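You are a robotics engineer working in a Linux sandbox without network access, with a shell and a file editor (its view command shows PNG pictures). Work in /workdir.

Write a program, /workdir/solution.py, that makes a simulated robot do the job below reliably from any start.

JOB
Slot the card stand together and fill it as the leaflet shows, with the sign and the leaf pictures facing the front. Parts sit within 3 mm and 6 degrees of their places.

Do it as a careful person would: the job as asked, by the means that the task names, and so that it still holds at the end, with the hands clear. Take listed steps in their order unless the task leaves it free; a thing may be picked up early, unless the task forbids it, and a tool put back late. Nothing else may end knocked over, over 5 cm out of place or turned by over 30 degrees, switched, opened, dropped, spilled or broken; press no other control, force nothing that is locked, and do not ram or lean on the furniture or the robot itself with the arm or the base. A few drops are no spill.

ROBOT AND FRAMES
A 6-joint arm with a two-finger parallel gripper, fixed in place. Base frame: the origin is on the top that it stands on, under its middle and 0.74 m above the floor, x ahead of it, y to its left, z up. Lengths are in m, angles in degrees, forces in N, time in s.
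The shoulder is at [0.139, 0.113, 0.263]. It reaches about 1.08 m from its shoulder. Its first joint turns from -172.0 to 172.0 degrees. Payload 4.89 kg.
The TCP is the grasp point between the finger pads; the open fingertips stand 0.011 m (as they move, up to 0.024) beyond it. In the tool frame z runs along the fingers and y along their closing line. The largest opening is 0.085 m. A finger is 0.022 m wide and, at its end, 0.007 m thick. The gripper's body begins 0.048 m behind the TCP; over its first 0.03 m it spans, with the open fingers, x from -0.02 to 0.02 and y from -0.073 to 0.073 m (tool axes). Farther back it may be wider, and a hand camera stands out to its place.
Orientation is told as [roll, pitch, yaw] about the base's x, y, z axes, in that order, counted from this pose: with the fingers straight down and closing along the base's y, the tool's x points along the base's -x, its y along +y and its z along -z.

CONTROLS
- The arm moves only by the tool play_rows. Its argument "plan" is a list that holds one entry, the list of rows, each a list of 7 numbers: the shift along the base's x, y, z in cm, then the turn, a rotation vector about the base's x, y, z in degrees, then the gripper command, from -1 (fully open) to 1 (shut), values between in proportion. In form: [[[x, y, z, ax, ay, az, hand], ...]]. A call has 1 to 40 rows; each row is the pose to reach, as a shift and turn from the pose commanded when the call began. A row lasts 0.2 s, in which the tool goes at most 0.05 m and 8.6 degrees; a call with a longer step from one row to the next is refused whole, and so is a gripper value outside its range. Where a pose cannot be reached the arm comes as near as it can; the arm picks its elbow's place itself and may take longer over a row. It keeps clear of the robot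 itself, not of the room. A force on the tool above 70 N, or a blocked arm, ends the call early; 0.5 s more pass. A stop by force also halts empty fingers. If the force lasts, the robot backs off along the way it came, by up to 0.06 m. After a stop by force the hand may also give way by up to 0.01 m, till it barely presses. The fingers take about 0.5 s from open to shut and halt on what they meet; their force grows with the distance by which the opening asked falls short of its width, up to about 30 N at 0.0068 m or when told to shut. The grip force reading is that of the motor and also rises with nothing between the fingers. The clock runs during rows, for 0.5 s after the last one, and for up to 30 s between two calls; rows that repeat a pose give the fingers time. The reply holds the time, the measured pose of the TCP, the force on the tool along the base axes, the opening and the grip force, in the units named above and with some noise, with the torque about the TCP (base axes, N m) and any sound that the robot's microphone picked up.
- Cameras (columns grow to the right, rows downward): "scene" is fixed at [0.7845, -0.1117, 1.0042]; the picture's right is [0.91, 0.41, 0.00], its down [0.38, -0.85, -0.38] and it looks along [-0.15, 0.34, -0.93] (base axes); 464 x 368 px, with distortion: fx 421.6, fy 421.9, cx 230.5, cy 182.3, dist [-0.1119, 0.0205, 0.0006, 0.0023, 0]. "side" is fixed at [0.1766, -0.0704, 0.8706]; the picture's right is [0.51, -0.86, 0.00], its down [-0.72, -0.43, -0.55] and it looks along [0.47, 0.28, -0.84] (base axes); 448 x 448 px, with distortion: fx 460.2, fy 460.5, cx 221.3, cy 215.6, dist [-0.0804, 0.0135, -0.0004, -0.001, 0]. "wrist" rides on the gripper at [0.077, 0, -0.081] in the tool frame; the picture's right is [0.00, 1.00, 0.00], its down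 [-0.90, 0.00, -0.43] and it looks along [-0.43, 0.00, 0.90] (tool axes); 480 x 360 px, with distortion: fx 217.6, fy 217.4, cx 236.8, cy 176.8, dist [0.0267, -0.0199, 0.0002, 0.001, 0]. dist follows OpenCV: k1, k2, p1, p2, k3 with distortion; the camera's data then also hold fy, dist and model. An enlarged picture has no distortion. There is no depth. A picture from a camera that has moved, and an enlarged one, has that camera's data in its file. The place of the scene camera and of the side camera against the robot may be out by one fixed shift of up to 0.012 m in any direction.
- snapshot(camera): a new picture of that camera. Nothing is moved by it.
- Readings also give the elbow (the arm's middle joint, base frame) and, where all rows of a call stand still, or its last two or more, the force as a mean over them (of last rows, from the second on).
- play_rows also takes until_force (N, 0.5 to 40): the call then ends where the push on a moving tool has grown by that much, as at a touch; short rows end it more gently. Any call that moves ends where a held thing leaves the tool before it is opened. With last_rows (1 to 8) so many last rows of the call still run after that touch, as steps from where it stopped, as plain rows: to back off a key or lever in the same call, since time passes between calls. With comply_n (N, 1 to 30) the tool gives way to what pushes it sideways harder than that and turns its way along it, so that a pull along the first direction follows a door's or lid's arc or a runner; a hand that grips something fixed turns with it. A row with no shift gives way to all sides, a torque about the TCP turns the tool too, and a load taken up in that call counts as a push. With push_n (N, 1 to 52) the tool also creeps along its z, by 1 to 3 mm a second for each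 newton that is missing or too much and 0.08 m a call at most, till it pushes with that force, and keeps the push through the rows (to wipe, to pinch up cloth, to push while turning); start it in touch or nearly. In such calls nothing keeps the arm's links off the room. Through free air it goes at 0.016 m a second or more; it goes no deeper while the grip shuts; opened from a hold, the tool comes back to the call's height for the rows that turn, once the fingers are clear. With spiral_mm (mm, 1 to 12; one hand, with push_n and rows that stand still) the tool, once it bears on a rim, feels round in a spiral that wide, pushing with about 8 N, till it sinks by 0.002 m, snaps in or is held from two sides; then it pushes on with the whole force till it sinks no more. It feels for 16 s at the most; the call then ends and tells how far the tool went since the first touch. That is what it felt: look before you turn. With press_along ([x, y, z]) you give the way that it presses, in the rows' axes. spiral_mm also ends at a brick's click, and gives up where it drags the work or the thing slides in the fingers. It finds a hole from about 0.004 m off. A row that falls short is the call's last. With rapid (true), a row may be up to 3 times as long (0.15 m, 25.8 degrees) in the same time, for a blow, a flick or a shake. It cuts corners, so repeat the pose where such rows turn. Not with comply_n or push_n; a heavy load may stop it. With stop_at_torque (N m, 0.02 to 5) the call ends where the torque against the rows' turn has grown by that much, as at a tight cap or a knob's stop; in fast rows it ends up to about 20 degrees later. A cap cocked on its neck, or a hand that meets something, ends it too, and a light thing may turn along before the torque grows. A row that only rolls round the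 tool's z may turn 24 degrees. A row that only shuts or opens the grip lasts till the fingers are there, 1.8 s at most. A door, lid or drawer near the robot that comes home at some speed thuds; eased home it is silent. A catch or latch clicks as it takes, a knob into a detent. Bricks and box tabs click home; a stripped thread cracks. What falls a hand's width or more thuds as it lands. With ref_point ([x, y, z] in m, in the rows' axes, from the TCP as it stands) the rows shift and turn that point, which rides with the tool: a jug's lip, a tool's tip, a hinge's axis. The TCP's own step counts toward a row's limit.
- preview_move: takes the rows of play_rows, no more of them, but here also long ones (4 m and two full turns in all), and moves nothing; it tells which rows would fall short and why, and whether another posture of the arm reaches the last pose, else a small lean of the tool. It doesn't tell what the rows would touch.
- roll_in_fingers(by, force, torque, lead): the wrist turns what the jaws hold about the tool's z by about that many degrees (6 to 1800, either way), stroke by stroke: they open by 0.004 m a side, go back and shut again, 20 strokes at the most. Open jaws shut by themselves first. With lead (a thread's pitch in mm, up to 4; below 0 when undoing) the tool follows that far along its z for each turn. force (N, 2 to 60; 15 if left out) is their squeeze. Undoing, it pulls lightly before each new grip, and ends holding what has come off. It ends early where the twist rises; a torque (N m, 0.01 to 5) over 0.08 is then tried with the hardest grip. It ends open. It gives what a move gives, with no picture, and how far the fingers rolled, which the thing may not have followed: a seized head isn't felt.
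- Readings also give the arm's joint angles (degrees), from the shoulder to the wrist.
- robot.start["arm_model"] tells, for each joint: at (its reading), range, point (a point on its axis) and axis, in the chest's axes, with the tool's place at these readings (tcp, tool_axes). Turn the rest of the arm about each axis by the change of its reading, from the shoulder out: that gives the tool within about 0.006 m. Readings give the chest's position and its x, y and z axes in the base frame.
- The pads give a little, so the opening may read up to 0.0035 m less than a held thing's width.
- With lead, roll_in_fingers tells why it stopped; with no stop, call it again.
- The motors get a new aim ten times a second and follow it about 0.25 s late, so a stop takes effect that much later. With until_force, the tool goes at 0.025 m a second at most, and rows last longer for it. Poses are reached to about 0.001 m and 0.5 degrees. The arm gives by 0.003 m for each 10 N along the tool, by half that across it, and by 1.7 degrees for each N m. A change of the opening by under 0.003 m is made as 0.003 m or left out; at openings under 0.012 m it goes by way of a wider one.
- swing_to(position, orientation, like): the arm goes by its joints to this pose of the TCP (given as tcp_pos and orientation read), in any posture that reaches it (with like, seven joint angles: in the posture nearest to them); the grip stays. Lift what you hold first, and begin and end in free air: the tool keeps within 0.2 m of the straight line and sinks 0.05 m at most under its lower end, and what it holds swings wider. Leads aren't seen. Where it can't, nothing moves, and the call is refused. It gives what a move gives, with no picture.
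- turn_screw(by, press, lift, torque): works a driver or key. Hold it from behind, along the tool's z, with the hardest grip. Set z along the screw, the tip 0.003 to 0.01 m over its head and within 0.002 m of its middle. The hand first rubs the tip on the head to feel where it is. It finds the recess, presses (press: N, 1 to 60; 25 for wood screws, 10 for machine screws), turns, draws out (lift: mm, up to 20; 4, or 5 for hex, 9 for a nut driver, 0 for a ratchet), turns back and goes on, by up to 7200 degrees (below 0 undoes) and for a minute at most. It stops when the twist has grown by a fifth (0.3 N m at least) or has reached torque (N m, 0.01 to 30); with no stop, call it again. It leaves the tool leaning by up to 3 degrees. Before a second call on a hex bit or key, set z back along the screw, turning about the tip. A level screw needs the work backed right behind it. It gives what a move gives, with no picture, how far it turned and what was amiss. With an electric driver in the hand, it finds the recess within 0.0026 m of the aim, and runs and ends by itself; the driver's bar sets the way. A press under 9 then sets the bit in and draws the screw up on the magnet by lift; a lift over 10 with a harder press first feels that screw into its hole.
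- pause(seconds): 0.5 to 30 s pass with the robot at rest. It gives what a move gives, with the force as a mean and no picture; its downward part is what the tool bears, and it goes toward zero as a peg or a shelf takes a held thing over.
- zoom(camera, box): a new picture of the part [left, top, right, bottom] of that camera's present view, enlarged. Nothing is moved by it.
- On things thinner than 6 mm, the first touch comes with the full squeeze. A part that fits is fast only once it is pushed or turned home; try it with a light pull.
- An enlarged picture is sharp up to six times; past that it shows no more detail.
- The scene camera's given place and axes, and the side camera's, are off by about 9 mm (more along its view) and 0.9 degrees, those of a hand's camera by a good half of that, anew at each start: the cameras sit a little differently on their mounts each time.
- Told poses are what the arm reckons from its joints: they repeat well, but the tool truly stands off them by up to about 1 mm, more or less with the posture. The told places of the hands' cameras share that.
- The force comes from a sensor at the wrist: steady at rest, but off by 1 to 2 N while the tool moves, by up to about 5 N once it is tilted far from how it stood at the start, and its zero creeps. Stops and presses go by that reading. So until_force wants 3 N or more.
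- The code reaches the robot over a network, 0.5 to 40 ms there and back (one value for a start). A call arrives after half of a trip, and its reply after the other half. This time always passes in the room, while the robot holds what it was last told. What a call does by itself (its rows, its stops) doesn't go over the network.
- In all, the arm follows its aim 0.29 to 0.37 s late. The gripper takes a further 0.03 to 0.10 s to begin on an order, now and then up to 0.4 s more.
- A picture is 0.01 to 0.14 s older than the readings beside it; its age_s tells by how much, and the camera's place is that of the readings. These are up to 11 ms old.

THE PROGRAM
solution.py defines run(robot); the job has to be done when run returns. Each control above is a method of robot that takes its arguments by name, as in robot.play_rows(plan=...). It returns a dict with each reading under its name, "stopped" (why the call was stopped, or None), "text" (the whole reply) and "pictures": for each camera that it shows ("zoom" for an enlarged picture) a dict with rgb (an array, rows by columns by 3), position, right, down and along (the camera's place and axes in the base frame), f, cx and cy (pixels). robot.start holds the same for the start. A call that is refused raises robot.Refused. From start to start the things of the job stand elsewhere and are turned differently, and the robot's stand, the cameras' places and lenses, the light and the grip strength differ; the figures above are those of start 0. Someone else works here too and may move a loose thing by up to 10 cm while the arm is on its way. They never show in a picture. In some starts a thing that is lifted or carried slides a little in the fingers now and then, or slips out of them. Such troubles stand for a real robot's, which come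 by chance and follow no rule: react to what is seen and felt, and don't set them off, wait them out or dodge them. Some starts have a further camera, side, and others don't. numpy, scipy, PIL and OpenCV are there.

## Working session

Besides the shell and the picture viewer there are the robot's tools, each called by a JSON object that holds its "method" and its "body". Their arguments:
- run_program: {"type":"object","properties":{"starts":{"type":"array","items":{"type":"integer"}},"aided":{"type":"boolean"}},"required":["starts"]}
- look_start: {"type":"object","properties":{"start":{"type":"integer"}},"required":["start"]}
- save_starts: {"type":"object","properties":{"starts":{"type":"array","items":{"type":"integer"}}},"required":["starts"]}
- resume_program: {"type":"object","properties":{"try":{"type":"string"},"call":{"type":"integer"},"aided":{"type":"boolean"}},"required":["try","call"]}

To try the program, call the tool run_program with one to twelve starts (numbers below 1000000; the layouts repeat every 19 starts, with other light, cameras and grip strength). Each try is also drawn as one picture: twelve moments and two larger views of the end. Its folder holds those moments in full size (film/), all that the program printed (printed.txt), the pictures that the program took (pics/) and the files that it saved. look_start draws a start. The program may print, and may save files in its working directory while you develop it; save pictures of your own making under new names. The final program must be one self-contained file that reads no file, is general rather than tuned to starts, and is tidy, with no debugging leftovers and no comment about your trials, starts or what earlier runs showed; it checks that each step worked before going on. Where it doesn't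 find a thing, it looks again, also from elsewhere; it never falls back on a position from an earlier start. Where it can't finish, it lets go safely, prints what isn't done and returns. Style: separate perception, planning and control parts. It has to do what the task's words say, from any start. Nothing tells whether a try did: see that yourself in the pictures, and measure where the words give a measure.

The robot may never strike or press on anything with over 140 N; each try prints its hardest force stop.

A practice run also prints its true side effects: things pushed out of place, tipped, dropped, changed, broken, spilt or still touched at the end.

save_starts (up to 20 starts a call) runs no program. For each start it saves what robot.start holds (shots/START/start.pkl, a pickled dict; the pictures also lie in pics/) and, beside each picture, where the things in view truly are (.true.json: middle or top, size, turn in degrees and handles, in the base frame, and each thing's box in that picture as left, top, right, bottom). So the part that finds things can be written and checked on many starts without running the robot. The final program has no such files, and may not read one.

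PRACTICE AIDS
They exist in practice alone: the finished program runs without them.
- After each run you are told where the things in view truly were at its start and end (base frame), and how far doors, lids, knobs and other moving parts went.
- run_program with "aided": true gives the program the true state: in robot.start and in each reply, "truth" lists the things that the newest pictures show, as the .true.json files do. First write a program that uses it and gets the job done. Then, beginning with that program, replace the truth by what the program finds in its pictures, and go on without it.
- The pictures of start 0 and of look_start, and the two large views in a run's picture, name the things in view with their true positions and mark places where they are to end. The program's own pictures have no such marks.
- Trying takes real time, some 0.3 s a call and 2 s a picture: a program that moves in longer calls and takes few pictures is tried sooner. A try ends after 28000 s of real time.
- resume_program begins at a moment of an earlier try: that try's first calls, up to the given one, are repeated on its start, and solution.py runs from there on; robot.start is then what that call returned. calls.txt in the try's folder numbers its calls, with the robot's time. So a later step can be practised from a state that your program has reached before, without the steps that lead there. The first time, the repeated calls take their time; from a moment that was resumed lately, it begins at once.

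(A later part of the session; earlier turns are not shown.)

```bash
cd /workdir && cat src/3_view.py
```

```text
# ======================================================================================
# Perception: pictures and model fitting
# ======================================================================================

GAMMA = 2.2
DIRECTIONS = 12
COLOURS = {  # hue from and to in degrees, saturation from and to
    "wood": (6, 58, 0.14, 0.72), "red": (-22, 12, 0.5, 1), "yellow": (35, 62, 0.6, 1),
    "green": (70, 145, 0.28, 1), "purple": (255, 325, 0.28, 1), "teal": (150, 202, 0.27, 1)}


def distance_to(mask):
    return cv2.distanceTransform((~mask).astype(np.uint8), cv2.DIST_L2, 3)


def direction_bin(normals):
    return np.round(np.arctan2(normals[..., 1], normals[..., 0]) * DIRECTIONS / np.pi).astype(int) % DIRECTIONS


def told_pose(picture):
    axes = np.array([picture["right"], picture["down"], picture["along"]], float).T
    return pose(picture["position"], Rotation.from_matrix(axes).as_rotvec())


class View:
    """A picture with its camera; a hand camera and the solid that blinds it ride on a tool pose."""

    def __init__(self, picture, tool=None, camera=np.eye(4), blind=Solid()):
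        self.tool = told_pose(picture) if tool is None else tool
        self.pose = self.tool @ camera
        self.blind = blind.at(self.tool)
        self.rgb = np.ascontiguousarray(picture["rgb"])
        self.size = np.array(self.rgb.shape[1::-1])
        self.focal = np.array([picture["f"], picture.get("fy", picture["f"])], float)
        self.centre = np.array([picture["cx"], picture["cy"]], float)
        self.lens = np.array(picture.get("dist", np.zeros(5)), float)
        self.sought = set(COLOURS)  # the colours whose edges count
        self.stale = np.zeros((DIRECTIONS, 1, 1), np.uint8)  # for each direction, where edges don't count

    @property
    def eye(self):
        return self.pose[:3, 3]

    def pixels(self, seen):
        """Where points given in the camera's own frame lie in the picture."""
        flat = np.clip(seen[..., :2] / np.maximum(seen[..., 2:], 1e-4), -1.6, 1.6)
        if self.lens.any():
            k1, k2, p1, p2, k3 = self.lens
            x, y = flat[..., 0], flat[..., 1]
            r2 = np.minimum(x * x + y * y, 2.2)
            scale = 1 + r2 * (k1 + r2 * (k2 + r2 * k3))
            flat = np.stack([x * scale + 2 * p1 * x * y + p2 * (r2 + 2 * x * x),
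                             y * scale + 2 * p2 * x * y + p1 * (r2 + 2 * y * y)], -1)
        return flat * self.focal + self.centre

    def project(self, points):
        return self.pixels(apply(inverse(self.pose), points))

    def rays(self, pixels):
        """The lines of sight through these pixels, leaving the lens's distortion aside."""
        flat = (pixels - self.centre) / self.focal
        return unit(flat @ self.pose[:3, :2].T + self.pose[:3, 2])

    def contains(self, pixels, border=0):
        return ((pixels >= border) & (pixels <= self.size - 1 - border)).all(-1)

    def look_up(self, image, pixels):
        """The values of an image, or a stack of them, at the nearest pixels."""
        column, row = np.moveaxis(np.clip(np.round(pixels), 0, self.size - 1).astype(int), -1, 0)
        return image[..., row, column]

    @cached_property
    def hsv(self):
        return cv2.cvtColor(cv2.GaussianBlur(self.rgb.astype(np.float32) / 255, (0, 0), 0.7), cv2.COLOR_RGB2HSV)

    def coloured(self, *colours):
        """Which pixels have one of these colours."""
        hue, saturation, value = np.moveaxis(self.hsv, -1, 0)
        return np.any([((hue - first) % 360 < last - first) & (saturation >= palest) & (saturation <= deepest)
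                       for first, last, palest, deepest in map(COLOURS.get, colours)], 0) & (value > 0.1)

    @cached_property
    def edge_distances(self):
        """For each direction, the distance in pixels to the nearest edge of a coloured thing."""
        smooth = cv2.GaussianBlur(self.rgb.astype(np.float32), (0, 0), 0.8)
        slopes = np.stack([cv2.Sobel(smooth, cv2.CV_32F, 1, 0), cv2.Sobel(smooth, cv2.CV_32F, 0, 1)], -1)
        channel = (slopes ** 2).sum(-1).argmax(-1)
        slopes = np.take_along_axis(slopes, channel[..., None, None], 2)[:, :, 0]
        edges = cv2.Canny(slopes[..., 0].astype(np.int16), slopes[..., 1].astype(np.int16),
                          26, 44, L2gradient=True) > 0
        bins = direction_bin(slopes)
        edges &= distance_to(self.coloured(*self.sought)) < 2.5
        edges &= np.take_along_axis(self.stale, bins[None], 0)[0] == 0
        return np.array([distance_to(edges & ((bins - k + 1) % DIRECTIONS <= 2)) for k in range(DIRECTIONS)])

    def without(self, known, earlier=(), sought=COLOURS):
        """The same view without the edges of known things, and those that it showed earlier too."""
        view = copy.copy(self)
        vars(view).pop("edge_distances", None)
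        view.sought, view.stale = set(sought), np.zeros((DIRECTIONS, *self.rgb.shape[:2]), np.uint8)
        shown = known.only(self.in_sight(known))
        starts, ends = (self.project(shown.points + way * shown.tangents).round().astype(int).tolist()
                        for way in (-3 * MM, 3 * MM))
        for start, end, direction in zip(starts, ends, direction_bin(self.across(shown.points, shown.tangents)[1])):
            for near in (-1, 0, 1):
                cv2.line(view.stale[(direction + near) % DIRECTIONS], start, end, 1, 3)
        for old in earlier:
            if np.less(gap(old.pose, self.pose), [4 * MM, 2 * DEG]).all():
                sights = self.eye + 0.4 * self.rays(np.indices(self.size).T)
                view.stale |= old.look_up(old.edge_distances, old.project(sights)) < 2
        return view

    def segments(self, zone, count):
        """The end points of the boldest straight edges in front of a zone."""
        found = [cv2.createLineSegmentDetector().detect(self.rgb[..., channel].copy())[0] for channel in (0, 2)]
        ends = np.concatenate([np.zeros((0, 1, 4))] + [lines for lines in found if lines is not None]).reshape(-1, 2, 2)
        runs = ends[:, 1] - ends[:, 0]
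        normals, lengths = unit(runs @ [[0, 1], [-1, 0]]), np.linalg.norm(runs, axis=1)
        pixels = np.linspace(ends[:, 0], ends[:, 1], 9)
        fresh = (self.sees(pixels) & (self.edge_misses(pixels, normals) < 2)).mean(0) > 0.5
        fresh &= (lengths > 12) & zone.hides(self.eye + self.rays(ends.mean(1)), self.eye)
        image = np.log(np.moveaxis(self.rgb, 2, 0) + 20.0)
        rises = (self.look_up(image, pixels + 2 * normals) - self.look_up(image, pixels - 2 * normals)).mean(1)
        boldness = abs(rises).max(0) * np.sqrt(lengths)
        return ends[fresh][np.argsort(-boldness[fresh])[:count]]

    def edge_misses(self, pixels, normals):
        """The distance from each pixel to the nearest edge with about that normal."""
        column, row = np.moveaxis(np.clip(np.round(pixels), 0, self.size - 1).astype(int), -1, 0)
        return self.edge_distances[direction_bin(normals), row, column]

    @cached_property
    def open_sight(self):
        """Which pixels look past the hand and its load."""
        coarse = grid(np.arange(3, self.size[1], 6), np.arange(3, self.size[0], 6))[:, ::-1]
        hidden = self.blind.hides(self.eye + self.rays(coarse), self.eye).reshape(len(np.unique(coarse[:, 1])), -1)
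        hidden = cv2.dilate(hidden.astype(np.uint8), np.ones((3, 3)))
        return cv2.resize(hidden, tuple(self.size), interpolation=cv2.INTER_NEAREST) == 0

    def sees(self, pixels):
        return self.contains(pixels, 2) & self.look_up(self.open_sight, pixels)

    def scale(self, points):
        """Pixels to a metre at these points."""
        return self.focal[0] / np.maximum(apply(inverse(self.pose), points)[..., 2], 1e-3)

    def across(self, points, tangents):
        """The pixels of edge points and the edges' normals in the picture."""
        pixels = self.project(points)
        along = unit(self.project(points + 0.1 * MM * tangents) - pixels)
        return pixels, np.stack([-along[..., 1], along[..., 0]], -1)

    def in_sight(self, shape, others=Solid()):
        """Which of a placed shape's edge points lie in the picture with nothing in front of them."""
        shown = self.contains(self.project(shape.points), 4)
        lifted = shape.points[shown] + 0.3 * MM * shape.normals[shown].sum(1)
        shown[shown] = ~Solid.union([shape.solid, others, self.blind]).hides(lifted, self.eye)
        return shown

    def visible(self, shape, others=Solid()):
        """Which of these also show as edges of their own."""
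        pixels, normals = self.across(shape.points, shape.tangents)
        sight = unit(self.eye - shape.points)
        squareness = np.einsum("nfk,nk->nf", shape.normals, sight)
        facing = squareness > 0
        widths = abs(np.einsum("nfk,nk->nf", self.project(shape.points[:, None] + shape.spans)
                               - pixels[:, None], normals))
        crowded = ((widths < 3) & (facing.all(1)[:, None] | (facing & (squareness < 0.08)))).any(1)
        end_on = abs((shape.tangents * sight).sum(1)) > 0.992
        shown = facing.any(1) & ~crowded & ~end_on
        shown[shown] = self.in_sight(shape.only(shown), others)
        return shown

    def find_edges(self, pixels, normals, reach):
        """Offsets along the normals to the nearest clear edge within reach; NaN if there is none."""
        spacing, flank = 0.5, 5
        half = int(np.ceil(reach / spacing)) + flank + 1
        offsets = spacing * np.arange(-half, half + 1)
        line = pixels[:, None] + offsets[:, None] * normals[:, None]
        along = np.stack([normals[:, 1], -normals[:, 0]], -1)[:, None]
        image = self.rgb.astype(np.float32)
        profile = np.mean([cv2.remap(image, (line + k * along).astype(np.float32), None,
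                                     cv2.INTER_LINEAR, borderMode=cv2.BORDER_REPLICATE)
                           for k in (-1, 0, 1)], 0)
        slope = np.linalg.norm(gaussian_filter1d(profile, 1.6, axis=1, order=1), axis=2) / spacing
        peaks = (slope >= np.roll(slope, 1, 1)) & (slope > np.roll(slope, -1, 1))
        peaks &= (slope > 3) & (abs(offsets) <= reach)
        merit = peaks * np.sqrt(slope) * np.exp(-(offsets / reach) ** 2)
        best = np.clip(merit.argmax(1), flank, 2 * half - flank)
        window = best[:, None] + np.arange(-flank, flank + 1)
        light = (profile[np.arange(len(best))[:, None], window] / 255) ** GAMMA
        step = light[:, -1] - light[:, 0]
        risen = np.einsum("nsc,nc->ns", light - light[:, :1], step) / ((step ** 2).sum(1)[:, None] + 1e-9)
        correction = spacing * (flank + 0.5 - np.clip(risen, -0.2, 1.2).sum(1))
        return np.where(peaks.any(1), offsets[best] + np.clip(correction, -1, 1), np.nan)


@dataclass
class Fit:
    """A fitted pose and how well the pictures bear it out."""
    pose: np.ndarray
    support: float  # the share of the visible edge points that lie on edges
    count: int  # how many these are
    merit: float  # grows with each point that lies closely on an edge, falls with each that doesn't

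    @classmethod
    def judged(cls, frame, errors, directions):
        """The fit with these errors, in units of their noise. Each direction of edge counts alike."""
        errors = np.nan_to_num(abs(errors), nan=9)
        weights = np.minimum(16 / np.bincount(directions)[directions], 1)
        return cls(frame, weights @ (errors < 2.5) / max(weights.sum(), 1), int((errors < 2.5).sum()),
                   weights @ (np.exp(-errors ** 2 / 4) - 0.4))


@dataclass
class Match:
    """Edge points of a shape, and the pixels of the edges that were found for them in a view."""
    view: View
    edges: Shape
    targets: np.ndarray
    normals: np.ndarray
    noise: np.ndarray
    windows: np.ndarray

    def misses(self, part, camera):
        pixels = self.view.pixels(apply(inverse(camera) @ part, self.edges.points))
        return ((pixels - self.targets) * self.normals).sum(1)


def adjust(shape, views, arrange, spread, others=Solid(), reaches=(3 * MM, 1.5 * MM), slack=0.1 * MM):
    """Find the parameters that lay a shape's edges on those in the views.

    arrange(parameters, view) gives the poses of the shape and of the camera. The parameters
    begin at zero and are expected within `spread`. Edges are sought within each of the `reaches`
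    in turn, and last within the `slack` by which model and views may disagree.
    Returns the parameters and the fit.
    """
    spread, slack = np.asarray(spread, float), np.hypot(slack, 0.12 * shape.radius)
    parameters = np.zeros(len(spread))
    left, directions = np.zeros(0), np.zeros(0, int)

    def misses(values):
        return np.concatenate([match.misses(*arrange(values, match.view)) for match in matches])

    for reach in (*reaches, 0):
        matches = []
        for view in views:
            part, view.pose = arrange(parameters, view)
            placed = shape.at(part)
            shown = view.visible(placed, others)
            if shown.any():
                edges = shape.only(shown).seen_from(apply(inverse(part), view.eye))
                placed = edges.at(part)
                pixels, normals = view.across(placed.points, placed.tangents)
                scale = view.scale(placed.points)
                window = max(2.5, max(reach, 2.5 * slack) * np.median(scale))
                targets = pixels + view.find_edges(pixels, normals, window)[:, None] * normals
                matches.append(Match(view, edges, targets, normals,
                                     np.hypot(0.35, slack * scale), np.full(len(scale), window)))
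        if not matches:
            break
        noise = np.concatenate([match.noise for match in matches])
        windows = np.concatenate([match.windows for match in matches])
        for narrowing in (1, 0.7, 0.5, 0.5):
            errors = misses(parameters)
            found = np.isfinite(errors)
            slopes = np.stack([(misses(parameters + 1e-5 * axis) - errors) / 1e-5
                               for axis in np.eye(len(spread))], 1)[found]
            limit = np.maximum(3.5 * noise, 1.5 * narrowing * windows)[found]
            weights = np.maximum(1 - (errors[found] / limit) ** 2, 0) ** 2 / noise[found] ** 2 / 4
            parameters -= np.linalg.solve(slopes.T * weights @ slopes + np.diag(spread ** -2),
                                          slopes.T * weights @ errors[found] + parameters / spread ** 2)
        left = misses(parameters) / noise
        directions = np.concatenate([match.edges.directions for match in matches])
    for view in views:
        part, view.pose = arrange(parameters, view)
    return parameters, Fit.judged(part, left, directions)


def fit_pose(shape, guess, views, spread, **options):
    """Refine a shape's pose; spread is the leeway along and about the shape's own axes."""
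    def arrange(values, view):
        return guess @ pose(values[:3], values[3:]), view.pose

    return adjust(shape, views, arrange, spread, **options)[1]
```

```bash
cd /workdir && cat src/4_search.py
```

```text
# ======================================================================================
# Perception: searching
# ======================================================================================

def spread_out(shape, count):
    """That many of a shape's edge points, far from one another."""
    chosen, distances = [], np.linalg.norm(shape.points - shape.points.mean(0), axis=1)
    for _ in range(min(count, len(shape.points))):
        chosen.append(distances.argmax())
        away = np.linalg.norm(shape.points - shape.points[chosen[-1]], axis=1)
        distances = away if len(chosen) == 1 else np.minimum(distances, away)
    return shape.only(chosen)


def edge_scores(shape, frames, views, tolerance):
    """How well the shape's edges meet edges in the views at each of these poses, from 0 to 1."""
    scores = [np.zeros(0)]
    for first in range(0, len(frames), 4000):
        batch = frames[first:first + 4000]
        turns = batch[:, :3, :3].transpose(0, 2, 1)
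        scores.append(agreement(shape.points @ turns + batch[:, None, :3, 3], shape.tangents @ turns, views, tolerance))
    return np.concatenate(scores)


def agreement(points, tangents, views, tolerance):
    """How well each row of edge points meets edges in the views, from 0 to 1."""
    total = seen = 0
    for view in views:
        pixels, normals = view.across(points, tangents)
        misses = view.edge_misses(pixels, normals)
        shown = view.sees(pixels)
        total = total + (shown / (1 + (misses / (1 + tolerance * view.scale(points))) ** 2)).sum(1)
        seen = seen + shown.sum(1)
    return total / np.maximum(seen, points.shape[1] * max(len(views) - 1, 1))


def best_distinct(frames, scores, count, distance, angle):
    """The best-scoring poses, leaving out any that is close to a better one."""
    chosen, scores = [], scores.copy()
    while len(chosen) < count and len(scores) and scores.max() > 0:
        best = frames[scores.argmax()]
        chosen.append(best)
        near = np.linalg.norm(frames[:, :3, 3] - best[:3, 3], axis=1) < distance
        alike = np.einsum("nij,ij->n", frames[:, :3, :3], best[:3, :3]) > 1 + 2 * np.cos(angle)
        scores[near & alike] = 0
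    return chosen


def plane_scores(views, colours, plane, places, tolerance):
    """For places on a plane, how well an edge in each direction meets edges of these colours."""
    points = apply(plane, places)
    angles = np.pi * np.arange(DIRECTIONS) / DIRECTIONS
    total, seen = np.zeros((DIRECTIONS, len(points)), np.float32), np.zeros(len(points), np.float32)
    for view in views:
        pixels = view.project(points)
        shown = view.sees(pixels)
        pixels, limits = pixels[shown], 1 + tolerance * view.scale(points[shown])
        runs = [view.project(points[shown] + 0.1 * MM * axis) - pixels for axis in plane[:3, :2].T]
        normals = (np.cos(angles)[:, None, None] * runs[0] + np.sin(angles)[:, None, None] * runs[1]) @ [[0, 1], [-1, 0]]
        misses = np.maximum(view.edge_misses(pixels, normals), view.look_up(distance_to(view.coloured(*colours)), pixels) - 1)
        total[:, shown] += 1 / (1 + (misses / limits) ** 2)
        seen += shown
    return total / np.maximum(seen, 1)


def search_ground(shape, colours, views, grounds, extent, yaws, count, cell=3 * MM):
    """The likeliest poses of a shape that rests on one of the planes, within +-extent on it.

    Every place and yaw is scored by the shape's level upper edges; the best are scored again
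    without rounding.
    """
    upper = shape.only((shape.normals[..., 2].max(1) > 0.99) & (abs(shape.tangents[:, 2]) < 0.01))
    probes = spread_out(upper, 36)
    heights = probes.points[:, 2].round(3)
    border = int(np.linalg.norm(probes.points[:, :2], axis=1).max() / cell) + 2
    xs, ys = (steps(reach + border * cell, cell) for reach in extent)
    frames, rough = [], []
    for ground in grounds:
        maps = {height: plane_scores(views, colours, ground, grid(xs, ys, [height]), cell).reshape(-1, len(xs), len(ys))
                for height in set(heights)}
        for yaw in yaws:
            turned = pose(turn=[0, 0, yaw])
            shifts = np.round(apply(turned, probes.points)[:, :2] / cell).astype(int) + border
            score = sum(maps[height][direction, i:len(xs) - 2 * border + i, j:len(ys) - 2 * border + j]
                        for (i, j), height, direction
                        in zip(shifts, heights, direction_bin(probes.tangents @ turned[:2, :3].T)))
            i, j = np.nonzero(score >= np.maximum(cv2.dilate(score, np.ones((3, 3))), 0.35 * len(heights)))
            found = np.repeat(turned[None], len(i), 0)
            found[:, 0, 3], found[:, 1, 3] = xs[i + border], ys[j + border]
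            frames.append(ground @ found)
            rough.append(score[i, j])
    frames = np.concatenate(frames)[np.argsort(-np.concatenate(rough))[:3000]]
    scores = edge_scores(spread_out(upper, 90), frames, views, 0.6 * cell)
    return best_distinct(frames, scores, count, 12 * MM, 15 * DEG)


def lines_in_space(views, zone, known, count):
    """Poses along those straight edges in a zone, and off the known solid, on which the views agree best."""
    planes = [(view, view.rays(view.segments(zone, 70))) for view in views]
    found = [np.zeros((0, 2, 3))]
    for (first, rays), (second, others) in itertools.permutations(planes, 2):
        normals = unit(np.cross(others[:, 0], others[:, 1]))
        slants = np.einsum("mk,nek->mne", normals, rays)
        depths = (normals @ (second.eye - first.eye))[:, None, None] / np.where(abs(slants) < 0.1, 1e-6, slants)
        ends = (first.eye + depths[..., None] * rays).reshape(-1, 2, 3)
        ends = ends[(zone.clearance(ends) < 0).all(1)]
        found.append(ends[known.clearance(ends.mean(1)) > 1.5 * MM])
    ends = np.concatenate(found)
    runs = (ends[:, 1] - ends[:, 0]) * np.sign((ends[:, 1] - ends[:, 0]) @ [0.8, 0.5, 0.3])[:, None]
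    lengths = np.linalg.norm(runs, axis=1)
    scores = agreement(np.linspace(ends[:, 0], ends[:, 1], 9, axis=1), unit(runs)[:, None], views, 0)
    scores *= np.minimum(lengths / 0.06, 1) ** 0.25 * (lengths < 0.15)
    best = np.argsort(-scores)[:20 * count]
    frames = np.array([frame_along(ends[i].mean(0), unit(runs[i])) for i in best]).reshape(-1, 4, 4)
    return best_distinct(frames, scores[best], count, 10 * MM, 10 * DEG)


def search_space(kind, views, zone, known, count):
    """The likeliest poses of a part that rests in any way in a zone, on its floor or on the known solid.

    Each point of a face's outline is laid on each straight edge in sight and rolled about it.
    """
    lines = lines_in_space(views, zone, known, 30)
    eye = np.mean([view.eye for view in views], 0)
    rolls = np.array([pose(turn=[angle, 0, 0]) for angle in np.arange(0, 360, 5) * DEG])
    frames, scores = [np.zeros((0, 4, 4))], [np.zeros(0)]
    for face in (-1,) if kind.symmetric else (-1, 1):
        anchors, probes = spread_out(kind.outline(face), 90), spread_out(kind.outline(face), 14)
        mounts = np.array([inverse(frame_along(point, way * tangent)) for way in (-1, 1)
                           for point, tangent in zip(anchors.points, anchors.tangents)])
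        mounts = (rolls[:, None] @ mounts).reshape(-1, 4, 4)
        for line in lines:
            tried = line @ mounts
            tried = tried[(tried[:, :3, 1] * (eye - tried[:, :3, 3])).sum(1) * face > 0]
            tried = tried[(zone.clearance(probes.points @ tried[:, :3, :3].transpose(0, 2, 1)
                                          + tried[:, None, :3, 3]) < 0).all(1)]
            tried = tried[np.argsort(-edge_scores(probes, tried, views, 3 * MM))[:150]]
            frames.append(tried)
            scores.append(edge_scores(anchors, tried, views, 2 * MM))
    return best_distinct(np.concatenate(frames), np.concatenate(scores), count, 5 * MM, 8 * DEG)


def best_nearby(shape, guess, changes, views, others, tolerance, count=1):
    """Among small changes of a guessed pose, those whose visible edges best meet the views'."""
    frames, scores = guess @ changes, np.zeros(len(changes))
    for view in views:
        shown = shape.only(view.visible(shape.at(guess), others))
        for direction in set(shown.directions):
            probes = spread_out(shown.only(shown.directions == direction), 30)
            scores += edge_scores(probes, frames, [view], tolerance) * min(len(probes.points), 16)
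    return best_distinct(frames, scores, count, 2 * MM, 2 * DEG) or [guess]


NUDGES = np.array([pose([x, y, 0], [0, 0, yaw])
                   for x, y, yaw in grid(steps(6 * MM, 1 * MM), steps(4 * MM, 0.8 * MM), steps(3 * DEG, 1 * DEG))])


def fit_resting(shape, guess, views, spread, others=Solid(), slack=0.2 * MM):
    """Fit a shape that rests within some millimetres of the guess; spread is told in level axes."""
    level = levelled(guess)
    tilt = inverse(level) @ guess
    starts = [level] + best_nearby(shape.at(tilt), level, NUDGES, views, others, 0.7 * MM)
    reaches = (5 * MM, 2.5 * MM) if spread[2] > 5 * MM else (2.2 * MM,)
    fits = [fit_pose(shape.at(tilt), start, views, spread, others=others, reaches=reaches, slack=slack)
            for start in starts]
    best = max(fits, key=lambda fit: fit.merit - 2 * gap(level, fit.pose)[0] / spread[0])
    return replace(best, pose=best.pose @ tilt)


def fit_all(shape, guesses, views, spread, **options):
    """The fits from all these guesses, the best first."""
    fits = [fit_resting(shape, guess, views, spread, **options) for guess in guesses]
    return sorted(fits, key=lambda fit: -fit.support * min(fit.count, 120))


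def calibrate(shape, views, sightings):
    """The hand camera's pose on the tool, and the fit of the level shape that tells it.

    `sightings` are the shape's poses as each of the views has it. They give the first estimate,
    which the edges in the views then refine.
    """
    level = levelled(sightings[0])
    on_tool = inverse(views[0].tool) @ views[0].pose
    seen = [inverse(view.pose) @ sighting for view, sighting in zip(views, sightings)]
    corners = grid([-0.05, 0.05], [-0.05, 0.05], [0])
    spread = np.array([20 * MM] * 3 + [3 * DEG] + [8 * MM] * 3 + [1 * DEG] * 3)

    def poses(values):
        return level @ pose(values[:3], [0, 0, values[3]]), on_tool @ pose(values[4:7], values[7:])

    def misses(values):
        part, camera = poses(values)
        apart = [apply(view.tool @ camera @ frame, corners) - apply(part, corners) for view, frame in zip(views, seen)]
        return np.r_[np.ravel(apart) / MM, values / spread]

    def arrange(values, view):
        part, camera = poses(rough + values)
        return part, view.tool @ camera

    rough = least_squares(misses, np.zeros(len(spread)), x_scale=spread).x
    values, fit = adjust(shape, views, arrange, spread, slack=0.12 * MM)
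    return poses(rough + values)[1], fit


@lru_cache
def face_points(kind):
    """Points spread over a part's front and back face, clear of its rim and of its holder."""
    length, thickness, height = kind.size
    points = grid(steps(length / 2, 2 * MM), [0], np.arange(HOLDER_HEIGHT + 6 * MM, height, 2 * MM))
    inside = [kind.shape.solid.clearance(points + shift) < 1e-6 for shift in 7 * MM * grid([-1, 1], [0], [-1, 1])]
    return [points[np.all(inside, 0)] + [0, side * (thickness / 2 + 0.2 * MM), 0] for side in (-1, 1)]


@dataclass
class Face:
    """What a broad face shows: the share of each colour, and how much print stands out on it."""
    colours: dict
    contrast: float
    view: View


def read_faces(kind, frame, views, others):
    """The front and the back face, each from the view that shows most of it; None if none does."""
    faces = []
    for side, points in zip((-1, 1), face_points(kind)):
        points, face, most = apply(frame, points), None, 0
        for view in views:
            pixels = view.project(points)
            squareness = unit(view.eye - points) @ frame[:3, 1] * side
            shown = view.sees(pixels) & (squareness > 0.15) & ~others.hides(points, view.eye)
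            area = (shown * squareness * view.scale(points) ** 2).sum()
            if shown.mean() > 0.3 and area > most:
                dark, pale = np.percentile(view.look_up(view.rgb.min(2), pixels[shown]), [12, 88])
                colours = {name: view.look_up(view.coloured(name), pixels[shown]).mean() for name in COLOURS}
                face, most = Face(colours, (pale - dark) / (pale + dark + 30), view), area
        faces.append(face)
    return faces


# ======================================================================================
# Perception: recognising the kit
# ======================================================================================

ALL_ROUND = np.arange(-180, 180, 3) * DEG
ON_THE_TABLE = [4 * MM, 4 * MM, 1 * MM, 0.15 * DEG, 0.15 * DEG, 3 * DEG]
IN_A_HOLDER = [4 * MM, 4 * MM, 1 * MM, 1 * DEG, 0.3 * DEG, 3 * DEG]
UNCALIBRATED = [10 * MM, 10 * MM, 10 * MM, 1.2 * DEG, 1.2 * DEG, 4 * DEG]
ANYHOW = [4 * MM] * 3 + [4 * DEG] * 3
IN_THE_FINGERS = [3 * MM, 1.2 * MM, 3 * MM, 0.05 * DEG, 3 * DEG, 0.5 * DEG]
PRINT_CONTRAST = 0.25
LEAF_TIPS = MM * np.vstack([grid([-26, -23, -20], [-7.5], [59, 62, 65]), grid([19, 23, 27], [-7.5], [45, 48])])
LOOKOUT_REACH = 0.2
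CONVINCING = 15  # the merit of a fit that needs no second look
JOLTS = np.array([pose(*np.split(way * jolt, 2)) for jolt in np.diag(ANYHOW) for way in (-1, 1)])
PAD = pose([0, 0, 13 * MM])
SLIDES = np.array([PAD @ pose([x, 0, z], [0, pitch, 0]) @ inverse(PAD) for x, z, pitch in
                   grid(steps(7 * MM, 1 * MM), steps(3 * MM, 1.5 * MM), steps(15 * DEG, 1 * DEG))])


def spot_base(shape, view):
    """Where a fixed camera's picture of the whole table may show the base, the likeliest first."""
    table = pose([0.55, 0, 10 * MM])
    guesses = search_ground(shape, ["wood"], [view], [table], (0.55, 0.9), ALL_ROUND, 12, cell=4 * MM)
    fits = [fit_pose(shape, guess, [view], [10 * MM, 10 * MM, 2 * MM, 0.01, 0.01, 0.08], reaches=(10 * MM,))
            for guess in guesses]
    frames, scores = np.array([fit.pose for fit in fits]), np.array([fit.support * fit.count for fit in fits])
    return best_distinct(frames, scores, 3, 0.1, np.pi)


def find_stand(bench, views, near, extent, spread=ON_THE_TABLE):
    """The fit of the stand within some distance of a level pose, or None."""
    shape = bench.stand()
    grounds = [raised(near, lift) for lift in steps(1.5 * spread[2], 5 * MM)]
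    guesses = search_ground(shape, ["wood"], views, grounds, (extent, extent), ALL_ROUND, 8) if extent else [near]
    fits = fit_all(shape, guesses, views, spread)
    least = 0.7 if bench.placed else 0.86
    return next((fit for fit in fits if fit.support > least and fit.count > 70), None)


def recognise(bench, part, frame, views, others):
    """The pose of a thing of the part's shape, turned to suit its print; None if it isn't that part."""
    kind = part.kind
    faces = read_faces(kind, frame, views, others)
    shares = {name: max([face.colours[name] for face in faces if face], default=0) for name in COLOURS}
    if shares[part.colour] < (0.12 if part.printed else 0.5) or (not part.printed and shares["teal"] > 0.15):
        return None
    if not part.printed:
        backward = kind.symmetric and frame[:3, 0] @ bench.base[:3, 0] < 0
        return kind.turned_over(frame, 2) if backward else frame
    front, back = (PRINT_CONTRAST if face is None else face.contrast for face in faces)
    frame, face = (frame, faces[0]) if front > back else (kind.turned_over(frame, 2), faces[1])
    if kind is not BOX or face is None:
        return frame
    return max([frame, kind.turned_over(frame, 1)], key=lambda way: face.view.look_up(
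        face.view.coloured(part.colour), face.view.project(apply(way, LEAF_TIPS))).mean())


def rests(bench, kind, frame, others, tolerance):
    """Whether a part at this pose touches the ground or the other things, and sinks into neither."""
    inner = np.mean(face_points(kind), 0)[::7]
    points = apply(frame, np.vstack([kind.shape.points, inner]))
    lowest = min(bench.altitudes(points, 3 * MM).min(), others.clearance(points).min())
    sunk = (others.clearance(apply(frame, inner)) < 0).mean()
    return abs(lowest) < tolerance and sunk < 0.1


def upright_guesses(part, views, near, others):
    """Poses at which a part may stand upright near a level pose, clear of other things."""
    kind = part.kind
    yaws = ALL_ROUND[abs(ALL_ROUND) <= np.pi / 2] if kind.symmetric else ALL_ROUND
    guesses = search_ground(kind.exposed, part.rim_colours, views, [near], (LOOKOUT_REACH,) * 2, yaws, 16)
    return [guess for guess in guesses if others.clearance(apply(guess, face_points(kind)[0])).min() > 0][:8]


def find_delivered(bench, part, views, near):
    """The pose of a part that stands in its holder near a level pose, or None."""
    known = bench.things(part)
    guesses = upright_guesses(part, [view.without(known) for view in views], near, known.solid)
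    fits = fit_all(part.kind.exposed, guesses, views, IN_A_HOLDER, others=known.solid)
    poses = (recognise(bench, part, fit.pose, views, known.solid)
             for fit in fits if fit.support > 0.7 and fit.count > 55)
    return next((frame for frame in poses if frame is not None), None)


def settled(bench, kind, frame, others):
    """A pose squared to the nearest level one, and lowered or raised to where the part would rest."""
    axis = abs(frame[2, :3]).argmax()
    turn = np.cross(frame[:3, axis] * np.sign(frame[2, axis]), [0, 0, 1])
    middle = apply(frame, kind.middle)
    level = pose(middle, unit(turn) * np.arcsin(np.linalg.norm(turn))) @ pose(-middle) @ frame
    points = apply(level, kind.shape.points)
    lifts = steps(15 * MM, 1 * MM)
    free = [lift for lift in lifts[lifts + bench.altitudes(points).min() > -0.5 * MM]
            if others.clearance(points + [0, 0, lift]).min() > -1 * MM]
    return raised(level, min(free, default=0))


def fit_fallen(bench, part, guesses, views, reaches):
    """The best fit of a part that lies in any way, from these guesses; None if none is that part.

    The best is jolted and fitted again for as long as that gives a better one.
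    """
    kind, others = part.kind, bench.things(part).solid
    centred, middle = kind.shape.at(pose(-kind.middle)), pose(kind.middle)

    def improved(best, guesses, reaches):
        fits = [fit_pose(centred, guess @ middle, views, ANYHOW, others=others, reaches=reaches, slack=0.3 * MM)
                for guess in guesses]
        for fit in sorted(fits, key=lambda fit: -fit.merit):
            frame = fit.pose @ inverse(middle)
            if fit.merit > (0 if best is None else best.merit + 0.3) and rests(bench, kind, frame, others, 3.5 * MM):
                frame = recognise(bench, part, frame, views, others)
                if frame is not None:
                    return replace(fit, pose=frame)
        return None

    best, better = None, improved(None, guesses, reaches)
    while better:
        best = better
        starts = [settled(bench, kind, best.pose, others)] + list(best.pose @ middle @ JOLTS @ inverse(middle))
        better = improved(best, starts, (3 * MM, 1.5 * MM))
    return best if best and best.support > 0.65 and best.count > 60 else None


def find_fallen(bench, part, views, near):
    """The fit of a part that stands or lies in any way near a level pose, or None."""
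    known = bench.things(part)
    fresh = [view.without(known, bench.first_views, part.rim_colours) for view in views]
    zone = Solid.box([-LOOKOUT_REACH, -LOOKOUT_REACH, -13 * MM], [LOOKOUT_REACH, LOOKOUT_REACH, 0.28]).at(near)
    lying = [guess for guess in search_space(part.kind, fresh, zone, known.solid, 100)
             if rests(bench, part.kind, guess, known.solid, 12 * MM)]
    upright = upright_guesses(part, [view.without(known) for view in views], near, known.solid)
    seats = [bench.base @ other.seat for other in bench.parts if other.kind is part.kind and other not in bench.placed]
    return fit_fallen(bench, part, lying[:20] + upright[:4] + seats, views, (5 * MM, 3 * MM, 1.5 * MM))


def refit_fallen(bench, part, frame, views):
    """The fit of a part in closer views, or None. In doubt, it is sought afresh in them.

    They also tell a rail's top from its foot.
    """
    ways = [frame, part.kind.turned_over(frame, 1)] if part.kind is RAIL else [frame]
    guesses = [way @ jolt for way in ways for jolt in [np.eye(4), *JOLTS[:6]]]
    fit = fit_fallen(bench, part, guesses, views, (3 * MM, 1.5 * MM))
    if fit and fit.merit > CONVINCING:
        return fit
    near = shifted(bench.mat, (apply(frame, part.kind.middle) - bench.mat[:3, 3]) * [1, 1, 0])
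    return max(filter(None, [fit, find_fallen(bench, part, views, near)]), key=lambda each: each.merit, default=None)


def seems_seated(bench, part, views):
    """Whether a part that was let go at its seat shows there, rather than stuck above it or aside."""
    seat, others = bench.base @ part.seat, bench.things(part).solid
    fits = [fit_resting(part.shape, raised(seat, lift), views, IN_A_HOLDER, others) for lift in (0, 6 * MM, 12 * MM)]
    best = max(fits, key=lambda fit: fit.merit + 3 * bench.is_seated(part, fit.pose))
    return best.support > 0.72 and bench.is_seated(part, best.pose)


def fit_held(part, held, views):
    """The fit of a held part in the tool's frame; `held` is where it last was in that frame."""
    shape, tool = part.shape.at(held), views[0].tool
    guesses = [tool]
    for sag in np.arange(0, 32 * MM, 7.5 * MM):
        guesses += best_nearby(shape, raised(tool, -sag), SLIDES, views, Solid(), 0.5 * MM, count=4)
    fits = [fit_pose(shape, guess, views, IN_THE_FINGERS, reaches=(1.8 * MM, 0.8 * MM)) for guess in guesses]

    def credit(fit):
        slide = inverse(tool @ PAD) @ fit.pose @ PAD
        sag = -(tool[:3, :3] @ slide[:3, 3])[2]
        askew = np.sqrt(max(slide[:3, 3] @ slide[:3, 3] - max(sag, 0) ** 2, 0))
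        return fit.merit - 0.5 * np.log1p(np.array([sag / (2 * MM), askew / MM, turn_of(slide)[1] / DEG]) ** 2).sum()

    best = max(fits, key=credit)
    return replace(best, pose=inverse(tool) @ best.pose @ held)
```

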